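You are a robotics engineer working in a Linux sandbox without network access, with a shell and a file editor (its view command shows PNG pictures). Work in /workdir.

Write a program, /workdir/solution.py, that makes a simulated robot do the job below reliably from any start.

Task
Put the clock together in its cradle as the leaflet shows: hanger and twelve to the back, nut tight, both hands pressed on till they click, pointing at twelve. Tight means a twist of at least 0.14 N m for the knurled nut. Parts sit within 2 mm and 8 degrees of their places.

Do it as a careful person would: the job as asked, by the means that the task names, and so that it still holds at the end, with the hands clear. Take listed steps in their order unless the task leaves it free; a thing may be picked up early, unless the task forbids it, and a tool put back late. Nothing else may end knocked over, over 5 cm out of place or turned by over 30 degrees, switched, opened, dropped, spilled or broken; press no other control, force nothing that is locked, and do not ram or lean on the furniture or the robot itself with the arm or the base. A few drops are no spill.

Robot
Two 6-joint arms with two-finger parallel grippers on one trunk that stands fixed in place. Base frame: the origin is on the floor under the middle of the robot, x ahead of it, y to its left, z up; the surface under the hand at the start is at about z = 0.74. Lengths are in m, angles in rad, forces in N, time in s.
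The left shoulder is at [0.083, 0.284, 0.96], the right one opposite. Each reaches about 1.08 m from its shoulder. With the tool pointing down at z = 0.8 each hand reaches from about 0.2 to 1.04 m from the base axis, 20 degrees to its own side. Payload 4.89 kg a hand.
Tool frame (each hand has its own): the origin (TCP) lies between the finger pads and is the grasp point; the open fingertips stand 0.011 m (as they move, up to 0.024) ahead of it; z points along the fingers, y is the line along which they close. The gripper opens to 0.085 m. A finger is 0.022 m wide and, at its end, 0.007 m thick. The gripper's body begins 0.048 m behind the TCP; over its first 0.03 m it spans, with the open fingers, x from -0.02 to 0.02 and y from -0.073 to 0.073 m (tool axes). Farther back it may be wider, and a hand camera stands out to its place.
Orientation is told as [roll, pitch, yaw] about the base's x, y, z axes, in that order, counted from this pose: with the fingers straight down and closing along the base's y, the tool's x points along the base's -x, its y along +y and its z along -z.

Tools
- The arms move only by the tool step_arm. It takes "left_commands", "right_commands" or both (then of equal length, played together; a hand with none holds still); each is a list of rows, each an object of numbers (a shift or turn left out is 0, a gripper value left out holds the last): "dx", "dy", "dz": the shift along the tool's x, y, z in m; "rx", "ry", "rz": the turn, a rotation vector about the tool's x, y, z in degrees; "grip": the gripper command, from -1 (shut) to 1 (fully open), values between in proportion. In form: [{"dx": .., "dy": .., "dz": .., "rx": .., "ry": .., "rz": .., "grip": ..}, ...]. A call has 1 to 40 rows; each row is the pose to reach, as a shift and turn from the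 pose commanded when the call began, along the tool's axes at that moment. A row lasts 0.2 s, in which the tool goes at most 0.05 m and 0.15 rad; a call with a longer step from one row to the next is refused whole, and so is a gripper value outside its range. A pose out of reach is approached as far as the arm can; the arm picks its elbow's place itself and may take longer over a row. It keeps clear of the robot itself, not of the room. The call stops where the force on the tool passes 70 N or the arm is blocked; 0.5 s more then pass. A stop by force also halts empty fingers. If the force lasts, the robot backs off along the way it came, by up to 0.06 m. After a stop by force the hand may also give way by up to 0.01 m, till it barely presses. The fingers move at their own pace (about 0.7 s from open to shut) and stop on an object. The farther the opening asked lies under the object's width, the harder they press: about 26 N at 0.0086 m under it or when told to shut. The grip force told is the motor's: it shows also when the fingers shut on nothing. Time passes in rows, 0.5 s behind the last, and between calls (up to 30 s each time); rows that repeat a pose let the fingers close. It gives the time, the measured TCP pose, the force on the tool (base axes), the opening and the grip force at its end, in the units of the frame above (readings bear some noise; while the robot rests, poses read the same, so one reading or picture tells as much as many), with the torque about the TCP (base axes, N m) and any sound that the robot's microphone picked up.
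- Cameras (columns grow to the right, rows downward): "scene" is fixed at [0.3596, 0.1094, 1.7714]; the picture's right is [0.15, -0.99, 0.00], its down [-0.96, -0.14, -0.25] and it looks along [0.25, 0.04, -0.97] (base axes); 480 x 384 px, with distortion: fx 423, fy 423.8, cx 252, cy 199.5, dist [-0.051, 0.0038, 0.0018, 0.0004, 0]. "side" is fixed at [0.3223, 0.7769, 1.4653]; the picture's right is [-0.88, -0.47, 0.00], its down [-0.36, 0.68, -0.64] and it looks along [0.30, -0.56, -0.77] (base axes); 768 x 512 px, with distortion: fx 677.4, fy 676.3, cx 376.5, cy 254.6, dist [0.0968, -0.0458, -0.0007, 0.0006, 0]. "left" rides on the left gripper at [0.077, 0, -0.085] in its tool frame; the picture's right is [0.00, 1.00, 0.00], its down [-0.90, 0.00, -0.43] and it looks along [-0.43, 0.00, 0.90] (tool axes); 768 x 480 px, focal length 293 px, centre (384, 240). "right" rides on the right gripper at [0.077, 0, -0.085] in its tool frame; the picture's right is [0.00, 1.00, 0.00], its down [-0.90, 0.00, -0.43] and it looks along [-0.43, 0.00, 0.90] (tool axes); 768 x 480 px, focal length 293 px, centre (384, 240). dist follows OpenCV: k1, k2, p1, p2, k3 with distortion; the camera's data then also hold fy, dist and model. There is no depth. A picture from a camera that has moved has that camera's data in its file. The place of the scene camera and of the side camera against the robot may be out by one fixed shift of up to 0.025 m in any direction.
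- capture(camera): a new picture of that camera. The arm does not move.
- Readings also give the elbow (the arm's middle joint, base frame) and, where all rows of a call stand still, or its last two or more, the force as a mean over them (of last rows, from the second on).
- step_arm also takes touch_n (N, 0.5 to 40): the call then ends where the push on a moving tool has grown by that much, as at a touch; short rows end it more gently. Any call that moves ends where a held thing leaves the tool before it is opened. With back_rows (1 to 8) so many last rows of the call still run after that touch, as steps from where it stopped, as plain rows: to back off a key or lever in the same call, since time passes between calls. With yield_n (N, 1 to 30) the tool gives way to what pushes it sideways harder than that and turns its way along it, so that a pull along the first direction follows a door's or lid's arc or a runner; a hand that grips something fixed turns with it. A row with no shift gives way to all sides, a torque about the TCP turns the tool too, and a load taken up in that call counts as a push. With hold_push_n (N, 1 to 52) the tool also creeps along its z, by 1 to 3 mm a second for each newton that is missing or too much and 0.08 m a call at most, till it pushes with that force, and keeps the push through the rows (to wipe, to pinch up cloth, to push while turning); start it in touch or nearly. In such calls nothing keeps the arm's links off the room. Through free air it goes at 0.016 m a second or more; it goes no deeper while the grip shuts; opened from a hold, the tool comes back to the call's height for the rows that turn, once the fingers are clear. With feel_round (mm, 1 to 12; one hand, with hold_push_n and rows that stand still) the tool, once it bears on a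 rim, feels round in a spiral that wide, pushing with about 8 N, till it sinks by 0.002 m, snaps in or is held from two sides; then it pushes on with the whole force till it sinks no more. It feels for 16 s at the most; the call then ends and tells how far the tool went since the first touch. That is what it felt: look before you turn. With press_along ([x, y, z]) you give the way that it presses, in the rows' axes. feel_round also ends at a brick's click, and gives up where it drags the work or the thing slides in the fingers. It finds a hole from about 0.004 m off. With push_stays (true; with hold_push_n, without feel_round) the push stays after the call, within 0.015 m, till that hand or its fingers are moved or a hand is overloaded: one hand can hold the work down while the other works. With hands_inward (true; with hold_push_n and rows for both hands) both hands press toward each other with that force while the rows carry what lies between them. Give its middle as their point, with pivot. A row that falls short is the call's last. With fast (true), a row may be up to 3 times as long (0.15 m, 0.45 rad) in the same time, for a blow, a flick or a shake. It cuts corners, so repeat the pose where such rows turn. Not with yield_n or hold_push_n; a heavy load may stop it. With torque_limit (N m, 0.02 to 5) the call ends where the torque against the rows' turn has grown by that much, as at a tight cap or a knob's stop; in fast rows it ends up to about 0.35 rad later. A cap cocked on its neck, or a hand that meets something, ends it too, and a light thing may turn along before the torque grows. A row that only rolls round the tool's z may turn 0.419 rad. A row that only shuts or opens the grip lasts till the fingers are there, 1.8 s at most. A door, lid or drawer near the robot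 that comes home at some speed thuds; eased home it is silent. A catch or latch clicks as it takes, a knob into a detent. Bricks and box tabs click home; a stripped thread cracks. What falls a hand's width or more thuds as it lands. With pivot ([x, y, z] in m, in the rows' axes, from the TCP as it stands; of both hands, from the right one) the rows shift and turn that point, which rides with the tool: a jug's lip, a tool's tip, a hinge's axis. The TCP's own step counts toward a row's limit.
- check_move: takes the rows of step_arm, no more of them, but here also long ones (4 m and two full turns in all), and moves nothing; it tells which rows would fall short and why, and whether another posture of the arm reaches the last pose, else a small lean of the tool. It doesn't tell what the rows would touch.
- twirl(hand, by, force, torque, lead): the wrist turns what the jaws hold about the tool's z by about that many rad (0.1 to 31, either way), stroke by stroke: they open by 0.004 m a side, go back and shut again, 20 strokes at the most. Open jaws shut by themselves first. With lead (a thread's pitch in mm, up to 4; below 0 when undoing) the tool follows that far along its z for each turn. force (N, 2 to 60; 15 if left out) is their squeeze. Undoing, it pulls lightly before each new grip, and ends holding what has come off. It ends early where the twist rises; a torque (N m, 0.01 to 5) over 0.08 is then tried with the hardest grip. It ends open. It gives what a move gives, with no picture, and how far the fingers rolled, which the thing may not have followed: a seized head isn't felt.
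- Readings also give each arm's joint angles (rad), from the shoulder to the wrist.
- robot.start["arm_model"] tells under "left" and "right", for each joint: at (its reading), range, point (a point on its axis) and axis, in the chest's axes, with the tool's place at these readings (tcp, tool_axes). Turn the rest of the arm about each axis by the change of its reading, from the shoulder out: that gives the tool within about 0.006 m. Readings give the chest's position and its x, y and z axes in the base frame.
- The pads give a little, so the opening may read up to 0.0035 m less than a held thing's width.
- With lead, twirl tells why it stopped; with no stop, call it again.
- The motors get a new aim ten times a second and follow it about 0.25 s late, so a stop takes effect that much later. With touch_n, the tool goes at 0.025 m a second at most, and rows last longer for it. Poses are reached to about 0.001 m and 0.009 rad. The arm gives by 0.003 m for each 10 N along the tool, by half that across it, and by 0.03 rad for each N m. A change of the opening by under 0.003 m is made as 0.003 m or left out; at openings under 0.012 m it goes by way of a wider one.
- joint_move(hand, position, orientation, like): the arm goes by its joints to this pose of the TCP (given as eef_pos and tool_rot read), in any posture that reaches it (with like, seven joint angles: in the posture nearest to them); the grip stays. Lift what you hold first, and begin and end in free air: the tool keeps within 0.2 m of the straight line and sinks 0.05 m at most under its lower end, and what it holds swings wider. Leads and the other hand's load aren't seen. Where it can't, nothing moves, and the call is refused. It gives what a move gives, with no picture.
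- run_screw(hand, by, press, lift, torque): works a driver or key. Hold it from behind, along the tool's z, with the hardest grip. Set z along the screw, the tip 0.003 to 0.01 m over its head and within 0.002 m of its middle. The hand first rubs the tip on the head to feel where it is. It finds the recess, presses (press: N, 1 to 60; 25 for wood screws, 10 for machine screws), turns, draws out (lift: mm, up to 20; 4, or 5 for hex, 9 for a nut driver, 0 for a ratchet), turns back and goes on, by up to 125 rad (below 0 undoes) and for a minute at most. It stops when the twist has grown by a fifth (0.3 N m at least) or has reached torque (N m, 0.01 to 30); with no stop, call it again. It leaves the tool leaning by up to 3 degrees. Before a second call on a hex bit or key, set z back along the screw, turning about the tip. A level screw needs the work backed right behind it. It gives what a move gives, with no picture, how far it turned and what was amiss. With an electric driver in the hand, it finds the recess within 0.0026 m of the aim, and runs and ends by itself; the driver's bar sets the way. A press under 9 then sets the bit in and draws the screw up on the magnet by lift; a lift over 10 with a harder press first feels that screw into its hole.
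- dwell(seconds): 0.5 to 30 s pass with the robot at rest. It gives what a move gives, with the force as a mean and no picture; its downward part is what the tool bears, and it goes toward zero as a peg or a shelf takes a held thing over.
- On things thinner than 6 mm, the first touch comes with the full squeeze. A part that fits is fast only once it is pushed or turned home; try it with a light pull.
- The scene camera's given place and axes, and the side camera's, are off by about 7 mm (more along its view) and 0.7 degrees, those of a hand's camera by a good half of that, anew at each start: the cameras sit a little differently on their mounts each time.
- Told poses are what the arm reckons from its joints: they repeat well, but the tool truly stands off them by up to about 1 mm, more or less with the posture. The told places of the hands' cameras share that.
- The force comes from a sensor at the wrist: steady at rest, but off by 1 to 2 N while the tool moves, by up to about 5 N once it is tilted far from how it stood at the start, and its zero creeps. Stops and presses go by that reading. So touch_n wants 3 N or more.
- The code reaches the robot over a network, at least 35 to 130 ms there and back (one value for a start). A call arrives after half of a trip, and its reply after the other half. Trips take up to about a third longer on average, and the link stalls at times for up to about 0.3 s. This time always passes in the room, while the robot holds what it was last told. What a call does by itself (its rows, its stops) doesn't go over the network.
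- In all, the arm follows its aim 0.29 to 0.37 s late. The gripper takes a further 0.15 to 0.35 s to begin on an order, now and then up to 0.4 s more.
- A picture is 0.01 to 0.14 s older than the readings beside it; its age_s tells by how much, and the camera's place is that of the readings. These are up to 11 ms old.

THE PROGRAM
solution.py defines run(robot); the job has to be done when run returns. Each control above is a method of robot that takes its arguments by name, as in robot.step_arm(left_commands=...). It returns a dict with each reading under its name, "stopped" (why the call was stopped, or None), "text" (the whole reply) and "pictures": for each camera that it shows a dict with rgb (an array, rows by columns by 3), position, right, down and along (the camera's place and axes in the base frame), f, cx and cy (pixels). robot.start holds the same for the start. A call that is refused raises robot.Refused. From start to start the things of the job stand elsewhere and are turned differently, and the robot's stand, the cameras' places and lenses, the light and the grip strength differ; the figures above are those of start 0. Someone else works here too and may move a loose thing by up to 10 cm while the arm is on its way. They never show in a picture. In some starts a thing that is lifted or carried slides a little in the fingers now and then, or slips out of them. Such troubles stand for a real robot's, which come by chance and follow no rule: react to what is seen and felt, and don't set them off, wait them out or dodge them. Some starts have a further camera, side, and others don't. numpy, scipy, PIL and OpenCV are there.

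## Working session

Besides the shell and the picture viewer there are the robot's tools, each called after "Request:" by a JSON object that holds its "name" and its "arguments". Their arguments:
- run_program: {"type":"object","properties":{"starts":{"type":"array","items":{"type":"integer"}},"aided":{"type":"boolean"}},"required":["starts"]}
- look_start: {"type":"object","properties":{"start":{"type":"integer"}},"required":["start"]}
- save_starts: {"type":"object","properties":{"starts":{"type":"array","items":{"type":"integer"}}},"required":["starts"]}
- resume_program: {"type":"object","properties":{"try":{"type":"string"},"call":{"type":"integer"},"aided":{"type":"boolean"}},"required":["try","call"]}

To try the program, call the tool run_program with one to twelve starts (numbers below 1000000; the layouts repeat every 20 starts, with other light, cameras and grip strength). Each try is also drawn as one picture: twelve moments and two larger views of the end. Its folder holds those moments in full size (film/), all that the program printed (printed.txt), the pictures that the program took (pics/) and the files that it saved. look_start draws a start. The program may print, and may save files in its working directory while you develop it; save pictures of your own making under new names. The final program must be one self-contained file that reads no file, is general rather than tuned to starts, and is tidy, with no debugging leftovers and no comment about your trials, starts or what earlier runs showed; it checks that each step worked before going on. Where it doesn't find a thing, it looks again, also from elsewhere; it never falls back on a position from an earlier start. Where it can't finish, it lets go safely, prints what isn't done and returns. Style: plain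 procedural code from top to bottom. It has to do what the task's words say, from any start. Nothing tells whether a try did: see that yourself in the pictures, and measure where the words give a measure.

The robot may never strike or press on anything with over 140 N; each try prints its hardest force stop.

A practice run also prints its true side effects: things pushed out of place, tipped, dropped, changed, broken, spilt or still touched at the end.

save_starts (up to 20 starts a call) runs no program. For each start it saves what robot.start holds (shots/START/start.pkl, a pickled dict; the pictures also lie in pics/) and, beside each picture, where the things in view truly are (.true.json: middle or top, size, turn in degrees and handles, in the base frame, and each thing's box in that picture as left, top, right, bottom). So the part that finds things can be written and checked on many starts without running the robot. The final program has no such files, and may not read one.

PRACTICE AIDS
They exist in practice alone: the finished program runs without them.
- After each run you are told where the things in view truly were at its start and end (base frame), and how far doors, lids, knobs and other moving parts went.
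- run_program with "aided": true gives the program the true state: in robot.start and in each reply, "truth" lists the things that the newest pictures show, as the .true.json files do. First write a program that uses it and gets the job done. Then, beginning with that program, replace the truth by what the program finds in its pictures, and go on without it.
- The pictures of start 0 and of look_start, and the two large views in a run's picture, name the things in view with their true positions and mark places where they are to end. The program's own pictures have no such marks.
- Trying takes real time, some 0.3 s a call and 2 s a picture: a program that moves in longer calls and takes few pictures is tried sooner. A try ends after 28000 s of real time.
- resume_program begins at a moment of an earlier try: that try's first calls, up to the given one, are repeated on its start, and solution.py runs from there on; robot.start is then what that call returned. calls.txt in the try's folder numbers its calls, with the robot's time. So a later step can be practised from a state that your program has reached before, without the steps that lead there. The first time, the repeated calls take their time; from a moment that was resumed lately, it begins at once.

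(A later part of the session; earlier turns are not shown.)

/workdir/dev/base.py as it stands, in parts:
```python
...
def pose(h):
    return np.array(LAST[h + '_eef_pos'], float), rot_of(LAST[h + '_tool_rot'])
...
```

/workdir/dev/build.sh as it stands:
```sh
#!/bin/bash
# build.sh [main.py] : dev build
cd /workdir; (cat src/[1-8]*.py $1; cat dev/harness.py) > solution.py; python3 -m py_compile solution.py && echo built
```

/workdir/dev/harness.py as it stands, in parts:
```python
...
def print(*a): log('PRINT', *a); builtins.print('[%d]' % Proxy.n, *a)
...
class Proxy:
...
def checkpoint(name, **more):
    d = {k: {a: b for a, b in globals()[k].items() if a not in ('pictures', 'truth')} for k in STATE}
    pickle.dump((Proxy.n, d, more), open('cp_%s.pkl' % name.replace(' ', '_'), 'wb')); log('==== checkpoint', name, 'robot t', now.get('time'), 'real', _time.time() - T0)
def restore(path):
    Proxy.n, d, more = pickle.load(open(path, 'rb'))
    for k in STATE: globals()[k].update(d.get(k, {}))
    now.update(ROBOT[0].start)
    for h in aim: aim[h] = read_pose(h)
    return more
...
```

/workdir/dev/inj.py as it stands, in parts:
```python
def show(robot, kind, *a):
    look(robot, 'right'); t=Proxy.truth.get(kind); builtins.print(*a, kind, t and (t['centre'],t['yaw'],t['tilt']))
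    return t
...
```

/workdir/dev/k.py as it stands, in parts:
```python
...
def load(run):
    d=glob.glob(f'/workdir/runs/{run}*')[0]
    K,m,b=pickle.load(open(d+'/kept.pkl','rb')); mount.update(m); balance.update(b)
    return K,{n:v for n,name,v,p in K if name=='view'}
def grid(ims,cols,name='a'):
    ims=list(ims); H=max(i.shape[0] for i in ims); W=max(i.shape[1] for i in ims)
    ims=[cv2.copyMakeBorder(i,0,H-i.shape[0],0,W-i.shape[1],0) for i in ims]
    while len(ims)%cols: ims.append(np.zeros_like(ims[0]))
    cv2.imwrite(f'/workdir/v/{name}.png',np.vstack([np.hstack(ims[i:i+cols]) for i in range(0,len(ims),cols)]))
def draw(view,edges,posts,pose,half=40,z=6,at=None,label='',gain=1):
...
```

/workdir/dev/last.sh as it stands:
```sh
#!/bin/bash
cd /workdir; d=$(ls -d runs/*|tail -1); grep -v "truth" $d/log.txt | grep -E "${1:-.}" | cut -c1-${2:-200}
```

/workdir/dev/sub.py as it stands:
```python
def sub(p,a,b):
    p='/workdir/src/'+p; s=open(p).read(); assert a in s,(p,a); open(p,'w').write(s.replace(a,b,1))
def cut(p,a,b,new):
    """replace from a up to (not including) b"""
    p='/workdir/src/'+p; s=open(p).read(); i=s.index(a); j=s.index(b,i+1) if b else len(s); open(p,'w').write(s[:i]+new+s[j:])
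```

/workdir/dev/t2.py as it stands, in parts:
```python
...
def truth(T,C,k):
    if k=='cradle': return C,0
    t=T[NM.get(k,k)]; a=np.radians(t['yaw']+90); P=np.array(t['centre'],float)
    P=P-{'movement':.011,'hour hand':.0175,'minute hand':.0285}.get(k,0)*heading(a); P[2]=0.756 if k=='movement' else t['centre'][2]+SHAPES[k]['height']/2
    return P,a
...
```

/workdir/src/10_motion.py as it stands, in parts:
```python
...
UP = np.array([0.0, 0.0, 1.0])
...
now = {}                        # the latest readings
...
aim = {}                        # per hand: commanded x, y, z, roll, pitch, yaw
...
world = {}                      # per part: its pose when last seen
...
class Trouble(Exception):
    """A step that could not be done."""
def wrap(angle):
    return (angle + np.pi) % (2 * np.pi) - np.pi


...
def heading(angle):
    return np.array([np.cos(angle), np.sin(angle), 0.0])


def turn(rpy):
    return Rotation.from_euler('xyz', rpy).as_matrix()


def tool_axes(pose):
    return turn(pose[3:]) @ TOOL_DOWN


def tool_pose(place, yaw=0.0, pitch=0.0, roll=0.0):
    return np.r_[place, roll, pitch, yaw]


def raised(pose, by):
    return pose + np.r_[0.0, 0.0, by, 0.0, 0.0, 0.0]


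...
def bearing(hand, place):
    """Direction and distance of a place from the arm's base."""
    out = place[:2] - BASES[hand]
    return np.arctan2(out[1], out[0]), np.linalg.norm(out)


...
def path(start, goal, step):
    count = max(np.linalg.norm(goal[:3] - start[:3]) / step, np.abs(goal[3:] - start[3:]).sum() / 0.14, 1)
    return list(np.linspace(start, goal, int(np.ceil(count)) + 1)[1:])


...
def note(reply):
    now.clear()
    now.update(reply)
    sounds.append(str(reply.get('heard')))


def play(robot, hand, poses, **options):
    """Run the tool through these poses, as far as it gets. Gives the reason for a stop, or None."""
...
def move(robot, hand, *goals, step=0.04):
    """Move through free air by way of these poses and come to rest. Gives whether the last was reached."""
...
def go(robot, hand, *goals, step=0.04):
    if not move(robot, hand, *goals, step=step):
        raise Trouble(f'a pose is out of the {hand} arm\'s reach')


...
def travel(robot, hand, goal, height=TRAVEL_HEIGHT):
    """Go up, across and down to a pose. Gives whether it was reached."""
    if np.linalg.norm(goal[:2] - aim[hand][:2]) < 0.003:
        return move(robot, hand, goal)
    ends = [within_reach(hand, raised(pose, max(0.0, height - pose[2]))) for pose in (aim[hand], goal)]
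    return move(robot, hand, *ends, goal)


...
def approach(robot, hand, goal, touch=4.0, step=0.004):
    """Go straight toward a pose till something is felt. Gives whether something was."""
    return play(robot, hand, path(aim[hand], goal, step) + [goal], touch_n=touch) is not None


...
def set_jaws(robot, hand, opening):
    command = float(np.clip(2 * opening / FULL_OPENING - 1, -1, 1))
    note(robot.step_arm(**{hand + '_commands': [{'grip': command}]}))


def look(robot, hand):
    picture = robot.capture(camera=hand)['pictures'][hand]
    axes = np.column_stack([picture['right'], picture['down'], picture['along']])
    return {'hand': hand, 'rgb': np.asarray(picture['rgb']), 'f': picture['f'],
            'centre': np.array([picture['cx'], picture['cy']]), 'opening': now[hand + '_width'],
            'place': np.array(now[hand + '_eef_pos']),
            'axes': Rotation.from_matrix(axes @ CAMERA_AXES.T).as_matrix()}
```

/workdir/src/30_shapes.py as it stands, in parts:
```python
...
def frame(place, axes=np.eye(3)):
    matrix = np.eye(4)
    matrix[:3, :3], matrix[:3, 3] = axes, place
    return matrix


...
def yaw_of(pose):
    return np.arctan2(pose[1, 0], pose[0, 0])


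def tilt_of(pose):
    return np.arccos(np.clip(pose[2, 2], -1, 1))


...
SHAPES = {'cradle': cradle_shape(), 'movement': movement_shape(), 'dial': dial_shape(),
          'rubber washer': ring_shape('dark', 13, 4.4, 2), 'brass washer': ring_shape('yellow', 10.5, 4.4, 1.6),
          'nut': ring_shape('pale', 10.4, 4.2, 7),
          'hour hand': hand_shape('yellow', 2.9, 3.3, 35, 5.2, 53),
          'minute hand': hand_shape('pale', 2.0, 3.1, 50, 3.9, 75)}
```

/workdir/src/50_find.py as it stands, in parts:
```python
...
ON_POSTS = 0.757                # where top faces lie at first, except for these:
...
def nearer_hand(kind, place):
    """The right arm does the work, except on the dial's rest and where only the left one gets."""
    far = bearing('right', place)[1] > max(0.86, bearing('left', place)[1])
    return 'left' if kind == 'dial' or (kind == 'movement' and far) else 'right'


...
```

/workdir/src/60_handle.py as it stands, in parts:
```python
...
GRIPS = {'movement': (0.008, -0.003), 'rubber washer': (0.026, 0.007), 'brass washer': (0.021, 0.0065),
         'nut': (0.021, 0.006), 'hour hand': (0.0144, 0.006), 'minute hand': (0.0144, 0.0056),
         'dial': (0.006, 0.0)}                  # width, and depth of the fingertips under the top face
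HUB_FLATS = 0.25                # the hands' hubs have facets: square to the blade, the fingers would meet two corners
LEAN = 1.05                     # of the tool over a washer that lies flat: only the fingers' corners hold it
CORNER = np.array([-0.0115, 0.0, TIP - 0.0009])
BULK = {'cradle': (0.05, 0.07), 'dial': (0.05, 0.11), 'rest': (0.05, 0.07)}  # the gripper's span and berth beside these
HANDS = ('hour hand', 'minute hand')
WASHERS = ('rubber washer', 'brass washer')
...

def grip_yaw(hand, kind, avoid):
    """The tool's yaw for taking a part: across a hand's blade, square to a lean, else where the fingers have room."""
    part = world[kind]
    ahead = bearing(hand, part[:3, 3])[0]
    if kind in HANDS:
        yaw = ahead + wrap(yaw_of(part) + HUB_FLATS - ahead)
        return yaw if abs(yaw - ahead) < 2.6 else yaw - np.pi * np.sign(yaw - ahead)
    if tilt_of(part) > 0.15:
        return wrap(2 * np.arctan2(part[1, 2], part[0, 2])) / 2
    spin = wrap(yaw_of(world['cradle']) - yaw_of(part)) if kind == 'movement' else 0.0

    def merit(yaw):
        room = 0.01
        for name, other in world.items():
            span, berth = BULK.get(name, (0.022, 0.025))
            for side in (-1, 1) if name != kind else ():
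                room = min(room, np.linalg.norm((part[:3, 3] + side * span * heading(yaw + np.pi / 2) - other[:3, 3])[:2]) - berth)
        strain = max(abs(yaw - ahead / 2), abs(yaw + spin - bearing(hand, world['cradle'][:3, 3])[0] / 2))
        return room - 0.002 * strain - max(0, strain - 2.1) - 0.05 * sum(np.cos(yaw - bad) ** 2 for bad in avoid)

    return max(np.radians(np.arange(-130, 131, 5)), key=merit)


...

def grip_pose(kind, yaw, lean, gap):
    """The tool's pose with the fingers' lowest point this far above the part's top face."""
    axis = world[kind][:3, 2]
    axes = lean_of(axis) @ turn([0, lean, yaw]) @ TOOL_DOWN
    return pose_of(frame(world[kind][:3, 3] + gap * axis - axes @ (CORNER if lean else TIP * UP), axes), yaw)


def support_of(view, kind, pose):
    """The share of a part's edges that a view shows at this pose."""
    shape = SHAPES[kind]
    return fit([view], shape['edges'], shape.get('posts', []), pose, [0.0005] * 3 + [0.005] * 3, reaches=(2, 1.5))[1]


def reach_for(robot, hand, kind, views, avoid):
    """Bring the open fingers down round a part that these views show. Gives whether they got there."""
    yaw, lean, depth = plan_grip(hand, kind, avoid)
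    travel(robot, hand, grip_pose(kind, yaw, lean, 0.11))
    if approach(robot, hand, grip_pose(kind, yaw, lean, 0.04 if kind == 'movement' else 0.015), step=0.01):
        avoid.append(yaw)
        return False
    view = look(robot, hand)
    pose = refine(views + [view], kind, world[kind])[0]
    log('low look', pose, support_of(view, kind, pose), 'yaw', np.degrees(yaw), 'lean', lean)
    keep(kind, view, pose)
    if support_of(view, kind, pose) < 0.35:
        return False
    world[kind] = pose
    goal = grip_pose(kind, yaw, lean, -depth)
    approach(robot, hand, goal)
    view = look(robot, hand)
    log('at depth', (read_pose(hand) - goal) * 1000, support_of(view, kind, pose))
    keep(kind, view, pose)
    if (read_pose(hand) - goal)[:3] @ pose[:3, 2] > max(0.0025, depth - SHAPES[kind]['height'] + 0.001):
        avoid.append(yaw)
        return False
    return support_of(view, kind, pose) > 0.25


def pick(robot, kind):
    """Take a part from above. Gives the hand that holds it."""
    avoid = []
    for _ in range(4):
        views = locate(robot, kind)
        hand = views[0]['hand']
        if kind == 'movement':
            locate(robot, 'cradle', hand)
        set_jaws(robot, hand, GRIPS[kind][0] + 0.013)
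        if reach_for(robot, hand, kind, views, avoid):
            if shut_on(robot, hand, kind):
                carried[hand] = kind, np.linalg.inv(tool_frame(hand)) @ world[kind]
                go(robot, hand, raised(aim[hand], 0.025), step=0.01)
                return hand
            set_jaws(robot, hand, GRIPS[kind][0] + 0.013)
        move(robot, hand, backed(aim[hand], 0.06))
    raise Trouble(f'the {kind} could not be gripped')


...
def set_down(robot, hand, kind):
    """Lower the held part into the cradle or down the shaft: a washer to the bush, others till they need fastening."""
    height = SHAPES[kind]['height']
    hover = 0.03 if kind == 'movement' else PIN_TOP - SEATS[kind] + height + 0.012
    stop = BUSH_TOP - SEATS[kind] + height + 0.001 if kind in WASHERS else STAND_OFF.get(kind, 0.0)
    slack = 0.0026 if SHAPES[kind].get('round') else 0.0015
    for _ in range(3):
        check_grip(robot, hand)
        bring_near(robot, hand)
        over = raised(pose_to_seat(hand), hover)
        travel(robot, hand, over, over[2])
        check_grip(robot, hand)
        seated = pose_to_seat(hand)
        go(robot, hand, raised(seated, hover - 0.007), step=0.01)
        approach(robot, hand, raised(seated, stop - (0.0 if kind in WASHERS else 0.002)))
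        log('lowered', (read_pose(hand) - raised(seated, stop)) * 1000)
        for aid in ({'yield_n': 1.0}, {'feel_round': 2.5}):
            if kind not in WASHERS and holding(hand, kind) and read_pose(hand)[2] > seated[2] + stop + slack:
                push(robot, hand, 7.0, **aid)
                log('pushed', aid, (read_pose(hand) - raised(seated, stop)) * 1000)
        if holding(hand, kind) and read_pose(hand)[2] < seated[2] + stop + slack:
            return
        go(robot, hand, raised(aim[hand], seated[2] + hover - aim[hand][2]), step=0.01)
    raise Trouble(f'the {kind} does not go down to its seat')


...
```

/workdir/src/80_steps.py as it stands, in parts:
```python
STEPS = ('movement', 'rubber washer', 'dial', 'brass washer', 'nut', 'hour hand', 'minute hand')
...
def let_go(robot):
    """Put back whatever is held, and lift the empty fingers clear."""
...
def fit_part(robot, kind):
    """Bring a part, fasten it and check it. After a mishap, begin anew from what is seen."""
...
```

```bash
cd /workdir && PYTHONPATH=dev python3 - <<'E'
from sub import *
cut('60_handle.py',"BULK = {","HANDS = (",'''TALL = {'cradle': 0.05, 'rest': 0.05, 'dial': 0.09}     # radii; a brush against the dial's rim tips the clock
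GRIPPER = np.array([(x, y * span, z) for z, span in ((0.02, 0.03), (-0.005, 0.055), (-0.03, 0.068), (-0.06, 0.075))
                    for x in (-0.02, 0.02) for y in np.linspace(-1, 1, 7)]
                   + [(x, y, -0.065) for x in (0.06, 0.1) for y in (-0.025, 0.025)])
''')
cut('60_handle.py',"def grip_yaw","def grip_pose",'')
sub('60_handle.py',"def support_of(",'''def clearance(pose):
    """The least gap between the gripper, come straight down to this pose, and the tall things on the table."""
    points = pose[:3] + GRIPPER @ tool_axes(pose).T
    gaps = [np.linalg.norm(points[points[:, 2] < world[name][2, 3] + 0.015, :2] - world[name][:2, 3], axis=1) - radius
            for name, radius in TALL.items() if name in world]
    return np.concatenate(gaps).min(initial=0.02)


def grip_choices(hand, kind):
    """The tool's yaws for taking a part, its lean, and how deep the fingers go under the top face."""
    part, height = world[kind], SHAPES[kind]['height']
    depth = min(GRIPS[kind][1], height - 0.002) if part[2, 3] > 0.79 else GRIPS[kind][1]
    if kind in HANDS:
        return yaw_of(part) + np.array([0, 0, np.pi, np.pi]) + HUB_FLATS * np.array([1, -1, 1, -1]), 0.0, depth
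    if tilt_of(part) > 0.15:
        return np.arctan2(part[1, 2], part[0, 2]) + np.array([0, np.pi]), 0.0, depth
    if kind in WASHERS and abs(part[2, 3] - ON_POSTS) > 0.004:
        return bearing(hand, part[:3, 3])[0] + np.linspace(-2.2, -0.4, 10), LEAN, height + 0.0015
    return np.radians(np.arange(0, 360, 5)), 0.0, depth


def plan_grip(hand, kind, avoid):
    """The grip with the most room and the least strain on the wrist, or None if the gripper does not fit in."""
    part = world[kind]
    yaws, lean, depth = grip_choices(hand, kind)
    ahead, onward = (bearing(hand, pose[:3, 3])[0] for pose in (part, world['cradle']))
    spin = 0.0 if SHAPES[kind].get('round') else yaw_of(world['cradle']) - yaw_of(part)
    others = [pose[:2, 3] for name, pose in world.items() if name != kind and name not in TALL]
    plans = []
    for yaw in ahead + wrap(yaws - ahead):
        gap = clearance(grip_pose(kind, yaw, lean, -depth)) if part[2, 3] < 0.79 else 0.02
        spots = [part[:3, 3] + side * 0.022 * heading(yaw + np.pi / 2) for side in (-1, 1)]
        spots += [part[:3, 3] + back * heading(yaw) for back in (0.04, 0.07) if lean]
        room = min([np.linalg.norm(spot[:2] - other) - 0.025 for spot in spots for other in others] + [0.01])
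        strain = abs(yaw - ahead + 1.75) if lean else max(abs(yaw - ahead), abs(wrap(yaw + spin - onward)))
        tried = sum(np.cos(yaw - bad) ** 4 for bad in avoid)
        if gap > 0.003 and strain < 2.9:
            plans.append((gap + room - 0.002 * strain - 0.05 * max(0.0, strain - 2.1) - 0.03 * tried, yaw))
    return (max(plans)[1], lean, depth) if plans else None


def rake_out(robot, hand, kind):
    """Draw a part away from the tall thing beside it, with the fingertips reaching in at a slant."""
    place = world[kind][:3, 3]
    gap, name = min((np.linalg.norm(place[:2] - world[name][:2, 3]) - radius, name)
                    for name, radius in TALL.items() if name in world)
    if gap < -0.03:
        raise Trouble(f'the {kind} lies out of reach under the {name}')
    ahead, out = bearing(hand, place)[0], place - world[name][:3, 3]
    yaw = ahead + wrap(np.arctan2(out[1], out[0]) - ahead)
    away = np.r_[(0.09 - gap) * heading(yaw), 0.0, 0.0, 0.0]
    over = grip_pose(kind, yaw, LEAN, 0.01)
    set_jaws(robot, hand, 0.011 if kind == 'movement' else 0.0)
    travel(robot, hand, over + away)
    go(robot, hand, over, step=0.01)
    approach(robot, hand, raised(over, -0.014))
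    move(robot, hand, raised(aim[hand], -0.002), raised(aim[hand], -0.002) + away, step=0.01)
    move(robot, hand, raised(aim[hand], 0.03))
    world[kind] = frame(place + away[:3])


def support_of(''')
sub('60_handle.py','''def reach_for(robot, hand, kind, views, avoid):
    """Bring the open fingers down round a part that these views show. Gives whether they got there."""
    yaw, lean, depth = plan_grip(hand, kind, avoid)
''','''def reach_for(robot, hand, kind, views, avoid):
    """Bring the open fingers down round a part that these views show. Gives whether they got there."""
    plan = plan_grip(hand, kind, avoid)
    if plan is None:
        rake_out(robot, hand, kind)
        return False
    yaw, lean, depth = plan
''')
sub('60_handle.py',"    for _ in range(4):\n        views = locate","    for _ in range(5):\n        views = locate")
sub('10_motion.py','''    note(robot.step_arm(**{hand + '_commands': [{'grip': command}]}))
''','''    for _ in range(3):
        note(robot.step_arm(**{hand + '_commands': [{'grip': command}]}))
        if not now['stopped']:
            return
''')
E
cat > dev/t32.py <<'E'
import sys,json; sys.path.insert(0,'dev')
from k import *
cr=json.load(open('dev/cradles.json'))
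N={'clock movement': 'movement', 'poured clock face': 'dial', 'knurled nut': 'nut'}
for s in range(20):
    T={}
    for f in glob.glob(f'shots/{s}/pics/*.true.json'):
        d=json.load(open(f)); d=d.get('things',d) if isinstance(d,dict) else d
        for t in d: T[N.get(t['name'],t['name'])]=t
    world.clear(); world['cradle']=frame([*cr[str(s)],.804])
    for k in STEPS:
        if k not in T: continue
        t=T[k]; yaw=np.radians(t['yaw']+90); off={'movement':.011,'hour hand':.0185,'minute hand':.0295}.get(k,0)
        p=np.array(t['centre'])-off*heading(yaw); p[2]={'movement':.756,'dial':.821,'nut':.747,'hour hand':.761,'minute hand':.761}.get(k,.757)
        world[k]=frame(p,turn([0,0,yaw]))
    out=[]
    for k in STEPS:
        if k not in world: out.append('-'); continue
        if k=='dial': world['rest']=world['dial']
        else:
            h=nearer_hand(k,world[k][:3,3]); pl=plan_grip(h,k,[])
            out.append('%s %4.0f %3.0f'%(h[0],np.degrees(pl[0]),1000*clearance(grip_pose(k,pl[0],0,-pl[2]))) if pl else 'NONE')
        world[k]=frame(world['cradle'][:3,3]+0.023*UP)
    print(s,' | '.join(out))
E
python3 dev/t32.py
```

```text
0 r    5  20 | r   45  20 | r   35  20 | r   35  20 | r   37  20 | r   37  20
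1 r   95  20 | r   40  20 | r   40  20 | r   30  20 | r    9  20 | r    9  20
2 r   70  20 | r   40  20 | r   40  20 | r   30  20 | r  -16  20 | r  -16  20
3 r  -15  20 | r   25  20 | r   25  20 | r   25  20 | r   14  20 | r   14  20
4 r   55  20 | r   40  20 | r   25  20 | r   15  20 | r   35  17 | r   35  20
5 r   35  20 | r   25  20 | r   20  20 | r   15  20 | r   -7  20 | r   -7  20
6 r    0  20 | r   30  20 | r   25  20 | r   20  20 | r   17  20 | r   17  20
7 r  105  20 | r   30  20 | r   25  20 | r   20  20 | r   12  20 | r   12  20
8 r  105  20 | r   35  20 | r   35  20 | r   25  20 | r   21  20 | r   21  20
9 r   10  20 | r   40  20 | r   15  20 | r   15  20 | r   32  20 | r   32  20
10 r  -40  20 | r   20  20 | r   20  20 | r   10  20 | r   14  20 | r   14  20
11 l  -10  20 | r   35  20 | r   30  20 | r   25  20 | r    8  20 | r    8  20
12 r  155  20 | r   35  20 | r   35  20 | r   25  20 | r   22  20 | r   22  20
13 r   95  20 | r   25  20 | r   25  20 | r   15  20 | r   18  20 | r   18  20
14 r   95  20 | r   30  20 | r   25  20 | r   20  20 | r    8  20 | r    8  20
15 r  105  20 | r   35  20 | r   35  20 | r   25  20 | r    3  20 | r    3  20
16 l  -60  20 | r   35  20 | r   30  20 | r   20  20 | r  -10  20 | r  -10  20
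17 r   40  20 | r   40  20 | r   25  20 | r   20  20 | r   33  20 | r   33  20
18 r  -20  20 | r   35  20 | r   35  20 | r   40  20 | r    5  20 | r    5  20
19 r   85  20 | r   40  20 | r   35  20 | r   30  20 | r   31  20 | r   31  20
```

```bash
cd /workdir && cat > dev/inj.py <<'E'
def show(robot, kind, *a):
    look(robot, 'right'); t=Proxy.truth.get(kind); m=Proxy.truth.get('movement')
    builtins.print('[%d]' % Proxy.n, *a, kind, t and (t['centre'],t['yaw'],t['tilt']), 'mov', m and (m['yaw'], m['tilt']))
    return t
def drop_at(robot, kind, place, yaw=0.0, pitch=0.0, roll=0.0, rel=False):
    """dev: carry the part to a place and let it fall; then react as to a slip"""
    hand = pick(robot, kind)
    try:
        if rel: place, yaw = aim[hand][:3] + place, aim[hand][5] + yaw
        travel(robot, hand, tool_pose(place, yaw, pitch, roll), place[2] if rel else 0.89)
        set_jaws(robot, hand, 0.04); robot.dwell(seconds=2)
        go(robot, hand, tool_pose(np.r_[place[:2], max(place[2], 0.88)]))
    except Trouble as e: builtins.print('real', e)
    show(robot, kind, 'dropped')
    let_go(robot)
def fit_show(robot, kind):
    try: fit_part(robot, kind)
    except Trouble as e: builtins.print('FAILED', e)
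    show(robot, kind, 'fitted')
E
cat > dev/r1.py <<'E'
def main(robot):
    restore('/workdir/runs/035_start15/cp_hour_hand.pkl')
    c = world['cradle'][:3, 3]
    drop_at(robot, 'hour hand', [c[0] - 0.02, c[1] - 0.11, 0.88], 0.3)
    fit_show(robot, 'hour hand')
    checkpoint('minute hand')
    drop_at(robot, 'minute hand', [c[0] - 0.03, c[1] - 0.05, 0.885], 0.3)
    fit_show(robot, 'minute hand')
E
dev/build.sh "dev/inj.py dev/r1.py"
```

```text
built
```

Request:
{"name": "resume_program", "arguments": {"try": "035_start15", "call": 294, "aided": true}}

```text
start 15: the program ran to its end; ended at 909 s after 136 calls; force stops 0; side effects: none; picture: runs/038_start15/film.png
truly, at the start (base frame, m): clock movement middle [0.743, 0.03, 0.763], turned -95.0 degrees; rubber washer middle [0.557, -0.087, 0.756], turned -101.0 degrees; poured clock face middle [0.606, 0.312, 0.818], turned -41.0 degrees; brass washer middle [0.547, -0.141, 0.756], turned -101.0 degrees; knurled nut middle [0.622, -0.355, 0.744], turned 87.0 degrees; hour hand middle [0.659, -0.133, 0.758], turned -101.0 degrees; minute hand middle [0.658, -0.194, 0.758], turned -101.0 degrees; dial rest middle [0.606, 0.312, 0.777], turned -69.0 degrees; clock parts board middle [0.613, -0.154, 0.747], turned -101.0 degrees; leaflet middle [0.922, 0.004, 0.873], turned -91.0 degrees
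truly, at the end (base frame, m): clock movement middle [0.696, 0.12, 0.825], turned -89.0 degrees; poured clock face middle [0.685, 0.12, 0.823], turned -91.0 degrees; brass washer middle [0.685, 0.12, 0.827], turned -126.0 degrees; knurled nut middle [0.685, 0.12, 0.831], turned 62.0 degrees; hour hand middle [0.704, 0.12, 0.839], turned -90.0 degrees; minute hand middle [0.715, 0.121, 0.846], turned -89.0 degrees; dial rest middle [0.606, 0.312, 0.777], turned -69.0 degrees; leaflet middle [0.922, 0.004, 0.873], turned -91.0 degrees; clock parts board middle [0.613, -0.155, 0.747], turned -101.0 degrees
[311] dropped hour hand ([0.678, 0.01, 0.743], -90.0, 0) mov (-89.0, 0)
[378] fitted hour hand ([0.704, 0.12, 0.839], -90.0, 0) mov (-89.0, 0)
[395] dropped minute hand ([0.683, 0.071, 0.829], -88.0, 0) mov (-89.0, 0)
[430] fitted minute hand ([0.715, 0.121, 0.846], -89.0, 0) mov (-89.0, 0)
```

```bash
cd /workdir && dev/last.sh . 170
```

```text
[298] locate hour hand [ 641.3 -129.   760.7] yaw -11.0 tilt 0.0
[302] low look [ 641.2 -129.1  760.5] yaw -11.1 tilt 0.0 0.760 yaw 3.299 lean 0.000
[304] at depth [-0.2  0.1  0.3 -2.   0.   2.4] 0.721
[308]     308 step_arm r t699 p[665.3   9.7 880.3] r[ 0.1  0.2 17.3] F[ 0.8  0.5 -0.1] w40.4 g0  | heard: thud
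[318] locate hour hand [659.8  10.1 746.4] yaw 0.1 tilt 0.0
[331] locate hour hand [653.2 -22.9 746.7] yaw -3.2 tilt 0.0
[335] locate hour hand [653.3 -23.1 746.2] yaw -3.1 tilt 0.0
[342] miss right [-0.3  0.2  1.7 -1.   3.   0. ]
[343] miss right [-0.2  0.1  1.5 -2.   6.   2. ]
[344] miss right [ 0.5 -0.5 -3.3  0.  -8.  -3. ]
[350] locate hour hand [646.7 -50.8 746.2] yaw -3.5 tilt 0.0
[354] low look [646.7 -50.9 746.1] yaw -3.7 tilt 0.0 0.809 yaw 10.801 lean 0.000
[356] at depth [ 0.2  0.2  2.1 -4.   0.  -5.5] 0.772
[359] in hand hour hand [ 0.4 -0.2 20.3] was [ 0.2 -0.1 20.3] [646.4 -51.2 771.1] yaw -4.0 tilt 0.9 support 0.774 0.787 slide 0.231
[361] in hand hour hand [ 0.4 -0.2 20.4] was [ 0.4 -0.2 20.3] [685.1 119.6 866.4] yaw -0.2 tilt 1.0 support 0.778 0.784 slide 0.011
[363] lowered [-0.1 -0.3  0.   2.   2.   1.7]
[369]     369 step_arm r t810 p[686.1 120.4 866.7] r[ 0.2 -0.1 -0.6] F[-2.8 -1.8 18.5] w8.8 g1 {'hold_push_n': 18.0} | heard: snap
[377] on seat hour hand [685.7 120.6 842.3] yaw 0.1 tilt 0.0 off [ 0.4  0.6 -0.1] support 0.695 colour 0.923
[377] shaft [685.7 120.6 818.6] yaw -0.1 tilt 0.0
[378] ==== checkpoint minute hand robot t 822.100 real 190.709
[382] locate minute hand [ 629.7 -188.   760.6] yaw -11.1 tilt 0.0
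[386] low look [ 629.8 -188.1  760.6] yaw -11.1 tilt 0.0 0.794 yaw 3.223 lean 0.000
[388] at depth [ 0.5 -0.1  0.2  4.  -0.  -2.3] 0.751
[402] locate minute hand [653.1  70.  831.8] yaw 2.6 tilt 0.0
[406] low look [653.2  70.  831.9] yaw 2.3 tilt 0.0 0.759 yaw 16.957 lean 0.000
[408] at depth [ 0.2  0.  -0.   2.  -3.   1. ] 0.729
[411] in hand minute hand [-0.  -0.4 20.2] was [ 0.2  0.1 20.3] [653.2  69.6 857.1] yaw 2.2 tilt 0.9 support 0.732 0.738 slide 0.560
[413] in hand minute hand [-0.1 -0.2 20.2] was [-0.  -0.4 20.2] [685.3 120.8 866.8] yaw -0.7 tilt 1.0 support 0.685 0.673 slide 0.215
[415] lowered [-0.1 -0.3 -0.1  2.  -2.   1.4]
[421]     421 step_arm r t896 p[685.7 120.7 873.3] r[ 0.1 -0.2 -0.5] F[-3.2 -2.1 18.3] w8.8 g1 {'hold_push_n': 18.0} | heard: snap
[429] on seat minute hand [685.7 120.3 848.4] yaw 1.2 tilt 0.0 off [-0.1 -0.3 -0.7] support 0.732 colour 0.958
[429] shaft [685.7 120.3 818.6] yaw -0.1 tilt 0.0
[430] end, real 311.852
```

```bash
cd /workdir && PYTHONPATH=dev python3 - <<'E'
from sub import *
sub('60_handle.py',"""    move(robot, hand, raised(aim[hand], -0.002), raised(aim[hand], -0.002) + away, step=0.01)
""","""    pressed = raised(aim[hand], -0.003)
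    play(robot, hand, [pressed] + path(pressed, pressed + away, 0.006))
""")
E
cat > dev/r1.py <<'E'
def main(robot):
    restore('/workdir/runs/035_start15/cp_hour_hand.pkl')
    drop_at(robot, 'hour hand', [-0.004, 0.009, 0.015], 0.15, rel=True)
    fit_show(robot, 'hour hand')
    checkpoint('minute hand')
    drop_at(robot, 'minute hand', [0.0, 0.052, 0.015], 0.3, rel=True)
    fit_show(robot, 'minute hand')
E
dev/build.sh "dev/inj.py dev/r1.py"
```

```text
built
```

Request:
{"name": "resume_program", "arguments": {"try": "035_start15", "call": 294, "aided": true}}

```text
start 15: the program ran to its end; ended at 1630 s after 553 calls; force stops 0; side effects: none; picture: runs/039_start15/film.png
truly, at the start (base frame, m): clock movement middle [0.743, 0.03, 0.763], turned -95.0 degrees; rubber washer middle [0.557, -0.087, 0.756], turned -101.0 degrees; poured clock face middle [0.606, 0.312, 0.818], turned -41.0 degrees; brass washer middle [0.547, -0.141, 0.756], turned -101.0 degrees; knurled nut middle [0.622, -0.355, 0.744], turned 87.0 degrees; hour hand middle [0.659, -0.133, 0.758], turned -101.0 degrees; minute hand middle [0.658, -0.194, 0.758], turned -101.0 degrees; dial rest middle [0.606, 0.312, 0.777], turned -69.0 degrees; clock parts board middle [0.613, -0.154, 0.747], turned -101.0 degrees; leaflet middle [0.922, 0.004, 0.873], turned -91.0 degrees
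truly, at the end (base frame, m): clock movement middle [0.696, 0.12, 0.825], turned -90.0 degrees; poured clock face middle [0.685, 0.12, 0.823], turned -91.0 degrees; brass washer middle [0.685, 0.119, 0.827], turned -127.0 degrees; knurled nut middle [0.685, 0.12, 0.831], turned 62.0 degrees; hour hand middle [0.66, -0.06, 0.743], turned -113.0 degrees; minute hand middle [0.715, 0.12, 0.843], turned 90.0 degrees; dial rest middle [0.606, 0.312, 0.777], turned -69.0 degrees; leaflet middle [0.922, 0.004, 0.873], turned -91.0 degrees; clock parts board middle [0.614, -0.154, 0.747], turned -101.0 degrees
[311] dropped hour hand ([0.666, -0.092, 0.751], -129.0, 0) mov (-89.0, 0)
[333] With the hour hand: the right arm stopped: stopped in row 10 (right hand): the held thing left the tool; the commanded pose is now the measured one.
[429] With the hour hand: the hour hand could not be gripped.
[500] With the hour hand: the hour hand could not be gripped.
[571] With the hour hand: the hour hand could not be gripped.
[642] With the hour hand: the hour hand could not be gripped.
[713] With the hour hand: the hour hand could not be gripped.
FAILED the hour hand could not be fitted
[716] fitted hour hand ([0.66, -0.06, 0.743], -113.0, 0) mov (-89.0, 0)
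[733] dropped minute hand ([0.666, -0.175, 0.75], 51.0, 177) mov (-89.0, 0)
[764] With the minute hand: the right arm stopped: stopped in row 4 (right hand): the held thing left the tool; the commanded pose is now the measured one.
[780] With the minute hand: the right arm stopped: stopped in row 4 (right hand): the held thing left the tool; the commanded pose is now the measured one.
[796] With the minute hand: the minute hand did not click.
[812] With the minute hand: the right arm stopped: stopped in row 4 (right hand): the held thing left the tool; the commanded pose is now the measured one.
[828] With the minute hand: the minute hand did not click.
[844] With the minute hand: the right arm stopped: stopped in row 5 (right hand): the held thing left the tool; the commanded pose is now the measured one.
FAILED the minute hand could not be fitted
[847] fitted minute hand ([0.715, 0.12, 0.843], 90.0, 176) mov (-90.0, 0)
```

```bash
cd /workdir && dev/last.sh . 170
```

```text
[298] locate hour hand [ 641.3 -129.   760.7] yaw -11.1 tilt 0.0
[302] low look [ 641.2 -129.1  760.5] yaw -11.2 tilt 0.0 0.769 yaw 3.235 lean 0.000
[304] at depth [-0.   0.1  0.6 -2.   0.  -2.5] 0.735
[318] locate hour hand [651.7 -79.9 754.7] yaw -39.4 tilt 0.0
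[322] locate hour hand [651.8 -79.7 754.2] yaw -39.2 tilt 0.0
[326] low look [651.7 -79.9 754.4] yaw -39.4 tilt 0.0 0.780 yaw -24.909 lean 0.000
[328] at depth [-0.  -0.6  0.1  2.  -4.  -3.3] 0.718
[331] in hand hour hand [-0.  -0.  18.4] was [ 0.1 -0.2 18.4] [651.8 -80.1 778.7] yaw -66.9 tilt 1.2 support 0.691 0.692 slide 0.179
[333]     333 step_arm r t740 p[674.5  57.  885.3] r[ 0.1  0.2 19.7] F[0.2 0.  0.1] w0.0 g20  | heard: thud stopped in row 10 (right hand): the held thing left the tool; 
[333] PRINT With the hour hand: the right arm stopped: stopped in row 10 (right hand): the held thing left the tool; the commanded pose is now the measured one.
[343] on seat hour hand [687.2 118.5 841.3] yaw 57.5 tilt 0.0 off [ 1.9 -1.5 -1. ] support 0.395 colour 0.131
[350] on seat hour hand [685.8 120.8 844.2] yaw -35.3 tilt 0.0 off [0.5 0.8 0.6] support 0.332 colour 0.077
[354] locate hour hand None
[374] locate hour hand [661.6  16.1 746.3] yaw -41.7 tilt 0.0
[387] locate hour hand [646.9 -36.4 746.4] yaw -26.5 tilt 0.0
[400] locate hour hand [642.8 -52.5 746.4] yaw -22.9 tilt 0.0
[404] low look [642.8 -52.7 746.3] yaw -23.0 tilt 0.0 0.783 yaw -8.529 lean 0.000
[406] at depth [ 0.7  0.4  7.2  1.  -2.   1.9] 0.742
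[411] locate hour hand [642.8 -52.9 746. ] yaw -22.8 tilt 0.0
[415] low look [642.8 -52.8 746.1] yaw -22.7 tilt 0.0 0.796 yaw -37.151 lean 0.000
[417] at depth [ 0.4  0.1  7.9 -2.   1.   0.4] 0.798
[422] locate hour hand [642.9 -52.9 746.3] yaw -22.9 tilt 0.0
[426] low look [642.8 -52.9 746.3] yaw -23.0 tilt 0.0 0.786 yaw -8.577 lean 0.000
[428] at depth [ 0.1  0.3  7.2  2.   2.  -0.3] 0.746
[429] PRINT With the hour hand: the hour hand could not be gripped.
[438] on seat hour hand [687.1 118.5 842.2] yaw 59.9 tilt 0.0 off [ 1.8 -1.5 -0.1] support 0.399 colour 0.113
[445] on seat hour hand [685.1 120.5 845.6] yaw -33.1 tilt 0.0 off [-0.2  0.5  1.9] support 0.323 colour 0.044
[449] locate hour hand [642.6 -52.7 746.1] yaw -22.8 tilt 0.0
[453] low look [642.5 -52.7 746.3] yaw -22.9 tilt 0.0 0.783 yaw -8.526 lean 0.000
[455] at depth [0.8 0.3 7.3 2.  4.  3.8] 0.736
[460] locate hour hand [642.8 -52.8 746. ] yaw -22.8 tilt 0.0
[464] low look [642.8 -52.8 746. ] yaw -22.8 tilt 0.0 0.804 yaw -37.172 lean 0.000
[466] at depth [-0.1 -0.   8.1  0.   0.   1.8] 0.782
[471] locate hour hand [642.8 -52.8 746.1] yaw -22.9 tilt 0.0
[475] low look [642.8 -52.9 746.2] yaw -22.9 tilt 0.0 0.803 yaw -8.568 lean 0.000
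[477] at depth [ 0.3  0.2  7.5 -3.   0.   1.5] 0.763
[482] locate hour hand [642.9 -52.8 746.6] yaw -22.8 tilt 0.0
[486] low look [642.9 -52.7 746.4] yaw -22.7 tilt 0.0 0.806 yaw -37.148 lean 0.000
[488] at depth [-0.2  0.   7.7  0.  -2.   2.4] 0.779
[493] locate hour hand [642.6 -52.6 746.2] yaw -22.9 tilt 0.0
[497] low look [642.7 -52.8 746.2] yaw -23.0 tilt 0.0 0.805 yaw -8.592 lean 0.000
[499] at depth [-0.1  0.9  6.7  2.   3.  -2. ] 0.760
[500] PRINT With the hour hand: the hour hand could not be gripped.
[509] on seat hour hand [687.  118.7 842.1] yaw 61.1 tilt 0.0 off [ 1.7 -1.3 -0.2] support 0.381 colour 0.109
[516] on seat hour hand [685.2 120.1 842.8] yaw -32.8 tilt 0.0 off [-0.1  0.1 -0.9] support 0.357 colour 0.115
[520] locate hour hand [643.2 -52.7 746.1] yaw -23.0 tilt 0.0
[524] low look [643.1 -52.7 745.7] yaw -23.0 tilt 0.0 0.783 yaw -8.639 lean 0.000
[526] at depth [ 0.5  0.6  7.3  2.   0.  -1.2] 0.734
[531] locate hour hand [642.8 -52.7 746.4] yaw -22.9 tilt 0.0
[535] low look [642.8 -52.7 746.3] yaw -22.7 tilt 0.0 0.808 yaw -37.201 lean 0.000
[537] at depth [-0.  -0.   7.8  4.   1.   0.3] 0.787
[542] locate hour hand [643.  -52.9 746.4] yaw -22.9 tilt 0.0
[546] low look [643.  -52.8 746.2] yaw -23.0 tilt 0.0 0.800 yaw -8.558 lean 0.000
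[548] at depth [ 0.1  0.2  7.3 -3.   4.   4.4] 0.785
[553] locate hour hand [642.8 -52.7 746.1] yaw -22.9 tilt 0.0
[557] low look [642.8 -52.7 746.1] yaw -22.8 tilt 0.0 0.794 yaw -37.252 lean 0.000
[559] at depth [-0.3  0.3  8.   1.  -4.  -5.8] 0.806
[564] locate hour hand [642.9 -52.7 746.2] yaw -22.9 tilt 0.0
[568] low look [642.8 -52.8 746. ] yaw -23.0 tilt 0.0 0.779 yaw -8.542 lean 0.000
[570] at depth [ 0.2  0.   7.5  2.   2.  -0.9] 0.768
[571] PRINT With the hour hand: the hour hand could not be gripped.
[580] on seat hour hand [686.6 118.8 842.7] yaw 60.5 tilt 0.0 off [ 1.3 -1.2  0.4] support 0.379 colour 0.120
[587] on seat hour hand [685.2 120.1 842.9] yaw -32.7 tilt 0.0 off [-0.1  0.1 -0.8] support 0.353 colour 0.121
[591] locate hour hand [642.8 -52.9 746.3] yaw -22.9 tilt 0.0
[595] low look [642.8 -52.9 746.4] yaw -22.9 tilt 0.0 0.780 yaw -8.533 lean 0.000
[597] at depth [ 0.3  1.1  6.1 -4.   3.  -1.1] 0.767
[602] locate hour hand [642.8 -52.6 746.1] yaw -22.9 tilt 0.0
[606] low look [642.8 -52.7 746.3] yaw -22.7 tilt 0.0 0.810 yaw -37.234 lean 0.000
[608] at depth [ 0.2  0.3  7.8  0.   0.  -1.1] 0.777
[613] locate hour hand [643.  -52.7 746.1] yaw -22.9 tilt 0.0
[617] low look [643.  -52.8 745.9] yaw -23.0 tilt 0.0 0.792 yaw -8.544 lean 0.000
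[619] at depth [ 0.2  0.3  7.7 -4.   2.   0.1] 0.757
[624] locate hour hand [642.8 -52.7 746.5] yaw -22.9 tilt 0.0
[628] low look [642.8 -52.6 746.2] yaw -22.8 tilt 0.0 0.796 yaw -37.273 lean 0.000
[630] at depth [-0.  -0.2  7.9  0.  -2.  -0.5] 0.781
[635] locate hour hand [642.8 -52.6 746.4] yaw -22.8 tilt 0.0
[639] low look [642.7 -52.6 746.3] yaw -22.9 tilt 0.0 0.784 yaw -8.512 lean 0.000
[641] at depth [-0.2 -0.2  7.6  2.   3.  -1.4] 0.792
[642] PRINT With the hour hand: the hour hand could not be gripped.
[651] on seat hour hand [687.5 118.8 841.3] yaw 57.1 tilt 0.0 off [ 2.2 -1.3 -1. ] support 0.373 colour 0.126
[658] on seat hour hand [687.1 118.7 841.7] yaw 52.7 tilt 0.0 off [ 1.8 -1.3 -2. ] support 0.410 colour 0.110
[662] locate hour hand [642.9 -53.  746.2] yaw -22.9 tilt 0.0
[666] low look [642.9 -53.  746.2] yaw -22.9 tilt 0.0 0.777 yaw -8.574 lean 0.000
[668] at depth [ 0.3 -0.3  7.6 -3.   2.   2.6] 0.763
[673] locate hour hand [642.9 -52.9 746.2] yaw -22.8 tilt 0.0
[677] low look [642.9 -52.8 746. ] yaw -22.7 tilt 0.0 0.818 yaw -37.138 lean 0.000
[679] at depth [0.2 0.3 8.  0.  0.  1.2] 0.785
[684] locate hour hand [642.7 -52.7 746.2] yaw -22.9 tilt 0.0
[688] low look [642.7 -52.7 746.2] yaw -23.0 tilt 0.0 0.811 yaw -8.579 lean 0.000
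[690] at depth [ 0.4  0.2  7.3 -2.   4.   2.7] 0.737
[695] locate hour hand [642.9 -52.7 746.3] yaw -22.9 tilt 0.0
[699] low look [642.8 -52.7 746.3] yaw -22.8 tilt 0.0 0.777 yaw -37.178 lean 0.000
[701] at depth [-0.  -0.   7.7 -5.   0.   1.9] 0.799
[706] locate hour hand [642.8 -52.8 746.5] yaw -22.9 tilt 0.0
[710] low look [642.8 -52.9 746.3] yaw -23.0 tilt 0.0 0.763 yaw -8.570 lean 0.000
[712] at depth [ 0.   0.3  7.4  1.   0.  -0.4] 0.778
[713] PRINT With the hour hand: the hour hand could not be gripped.
[716] ==== checkpoint minute hand robot t 1394.700 real 732.863
[720] locate minute hand [ 629.9 -187.7  760.7] yaw -11.1 tilt 0.0
[724] low look [ 629.8 -187.7  760.6] yaw -11.1 tilt 0.0 0.814 yaw 3.243 lean 0.000
[726] at depth [-0.  -0.   0.1  3.   0.   2.4] 0.771
[740] locate minute hand [ 643.3 -156.6  755.9] yaw -39.1 tilt 0.0
[744] low look [ 643.2 -156.4  755.5] yaw -39.0 tilt 0.0 0.707 yaw -24.787 lean 0.000
[746] at depth [-0.5  0.2  0.3 -0.   3.  -0.4] 0.647
[749] in hand minute hand [-0.2  0.1 18.8] was [-0.6  0.1 18.8] [ 643.2 -156.6  780.3] yaw -39.5 tilt 0.3 support 0.573 0.585 slide 0.309
[752] in hand minute hand [ 0.5  0.2 18.8] was [-0.2  0.1 18.8] [684.2 119.8 866.4] yaw -0.5 tilt 0.3 support 0.630 0.636 slide 0.604
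[754] lowered [ 0.  -0.2  5.1  2.   2.  -2. ]
[755] pushed {'yield_n': 1.0} [-1.  -0.5 -1.   2.  -2.  -3. ]
[764]     764 step_arm r t1480 p[685.8 120.2 897.9] r[ 0.  -0.3 -0.4] F[ 0.6  0.1 -0.2] w8.1 g0  | stopped in row 4 (right hand): the held thing left the tool; the comman
[764] PRINT With the minute hand: the right arm stopped: stopped in row 4 (right hand): the held thing left the tool; the commanded pose is now the measured one.
[773] on seat minute hand [685.7 120.  848.9] yaw 1.2 tilt 0.0 off [ 0.4 -0.  -0.2] support 0.633 colour 0.899
[773] shaft [685.7 120.  818.6] yaw -0.1 tilt 0.0
[780]     780 step_arm r t1510 p[686.1 120.4 900.9] r[ 0.2  0.1 -0.4] F[ 0.1  0.2 -0.2] w7.5 g0  | stopped in row 4 (right hand): the held thing left the tool; the comman
[780] PRINT With the minute hand: the right arm stopped: stopped in row 4 (right hand): the held thing left the tool; the commanded pose is now the measured one.
[789] on seat minute hand [685.7 120.3 849. ] yaw -1.2 tilt 0.0 off [ 0.1  0.3 -0.1] support 0.634 colour 0.902
[789] shaft [685.7 120.3 818.6] yaw -0.1 tilt 0.0
[796] PRINT With the minute hand: the minute hand did not click.
[805] on seat minute hand [685.9 120.2 849. ] yaw -1.2 tilt 0.0 off [ 0.2 -0.1 -0.1] support 0.630 colour 0.893
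[805] shaft [685.9 120.2 818.6] yaw -0.1 tilt 0.0
[812]     812 step_arm r t1568 p[686.4 120.3 897.7] r[-0.3  0.1 -0.5] F[ 0.1  0.  -0.6] w8.1 g0  | stopped in row 4 (right hand): the held thing left the tool; the comman
[812] PRINT With the minute hand: the right arm stopped: stopped in row 4 (right hand): the held thing left the tool; the commanded pose is now the measured one.
[821] on seat minute hand [685.9 120.1 849. ] yaw -1.8 tilt 0.0 off [-0.  -0.1 -0.1] support 0.653 colour 0.915
[821] shaft [685.9 120.1 818.6] yaw -0.1 tilt 0.0
[828] PRINT With the minute hand: the minute hand did not click.
[837] on seat minute hand [685.5 119.6 849.2] yaw -2.4 tilt 0.0 off [-0.3 -0.5  0.1] support 0.636 colour 0.912
[837] shaft [685.5 119.6 818.6] yaw -0.1 tilt 0.0
[844]     844 step_arm r t1627 p[685.7 119.  903.4] r[-0.2 -0.3 -0.5] F[0.1 0.1 0. ] w8.5 g0  | stopped in row 5 (right hand): the held thing left the tool; the commanded
[844] PRINT With the minute hand: the right arm stopped: stopped in row 5 (right hand): the held thing left the tool; the commanded pose is now the measured one.
[847] end, real 1035.680
```

```bash
cd /workdir
python3 - <<'E'
import sys,json; sys.path.insert(0,'dev')
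from k import *
for s in (0,3,9,15,18):
    T={}
    for f in glob.glob(f'shots/{s}/pics/*.true.json'):
        d=json.load(open(f)); d=d.get('things',d) if isinstance(d,dict) else d
        for t in d: T[t['name']]=t
    b=T['clock parts board']; R=turn([0,0,np.radians(b['yaw']+90)])
    print({k:v for k,v in b.items() if k not in('name','box','picture_box')}, [(k[:4],(R.T@(np.array(T[k]['centre'])-b['centre'])*1000).round().tolist()[:2]) for k in ('rubber washer','brass washer','hour hand','minute hand')])
K,V=load('039')
ims=[]
for n in (724,744,726,746,749,752,773):
    v=V[n]; p=[e[3] for e in K if e[0]==n and e[3] is not None][0]
    ims.append(draw(v,[],[],p,30,6,label=n,gain=1.0))
ims.append(cv2.resize(V[404]['rgb'][100:460,204:564,::-1],(366,366)))
grid(ims,4)
E
```

```text
{'centre': [0.619, -0.189, 0.747], 'size': [0.17, 0.2, 0.015], 'yaw': -67.0, 'tilt': 0, 'foot_top_z': [0.74, 0.755]} [('rubb', [-68.0, 55.0]), ('bras', [-68.0, 1.0]), ('hour', [41.0, 29.0]), ('minu', [51.0, -30.0])]
{'centre': [0.767, -0.264, 0.747], 'size': [0.17, 0.2, 0.015], 'yaw': -90.0, 'tilt': 0, 'foot_top_z': [0.74, 0.755]} [('rubb', [-68.0, 55.0]), ('bras', [-68.0, 0.0]), ('hour', [41.0, 30.0]), ('minu', [51.0, -30.0])]
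{'centre': [0.598, -0.4, 0.747], 'size': [0.17, 0.2, 0.015], 'yaw': -72.0, 'tilt': 0, 'foot_top_z': [0.74, 0.755]} [('rubb', [-67.0, 55.0]), ('bras', [-67.0, -0.0]), ('hour', [41.0, 30.0]), ('minu', [52.0, -30.0])]
{'centre': [0.613, -0.154, 0.747], 'size': [0.17, 0.2, 0.015], 'yaw': -101.0, 'tilt': 0, 'foot_top_z': [0.74, 0.755]} [('rubb', [-68.0, 55.0]), ('bras', [-67.0, 0.0]), ('hour', [41.0, 29.0]), ('minu', [52.0, -31.0])]
{'centre': [0.657, -0.201, 0.747], 'size': [0.17, 0.2, 0.015], 'yaw': -99.0, 'tilt': 0, 'foot_top_z': [0.74, 0.755]} [('rubb', [-69.0, 56.0]), ('bras', [-68.0, 0.0]), ('hour', [40.0, 30.0]), ('minu', [51.0, -30.0])]
```

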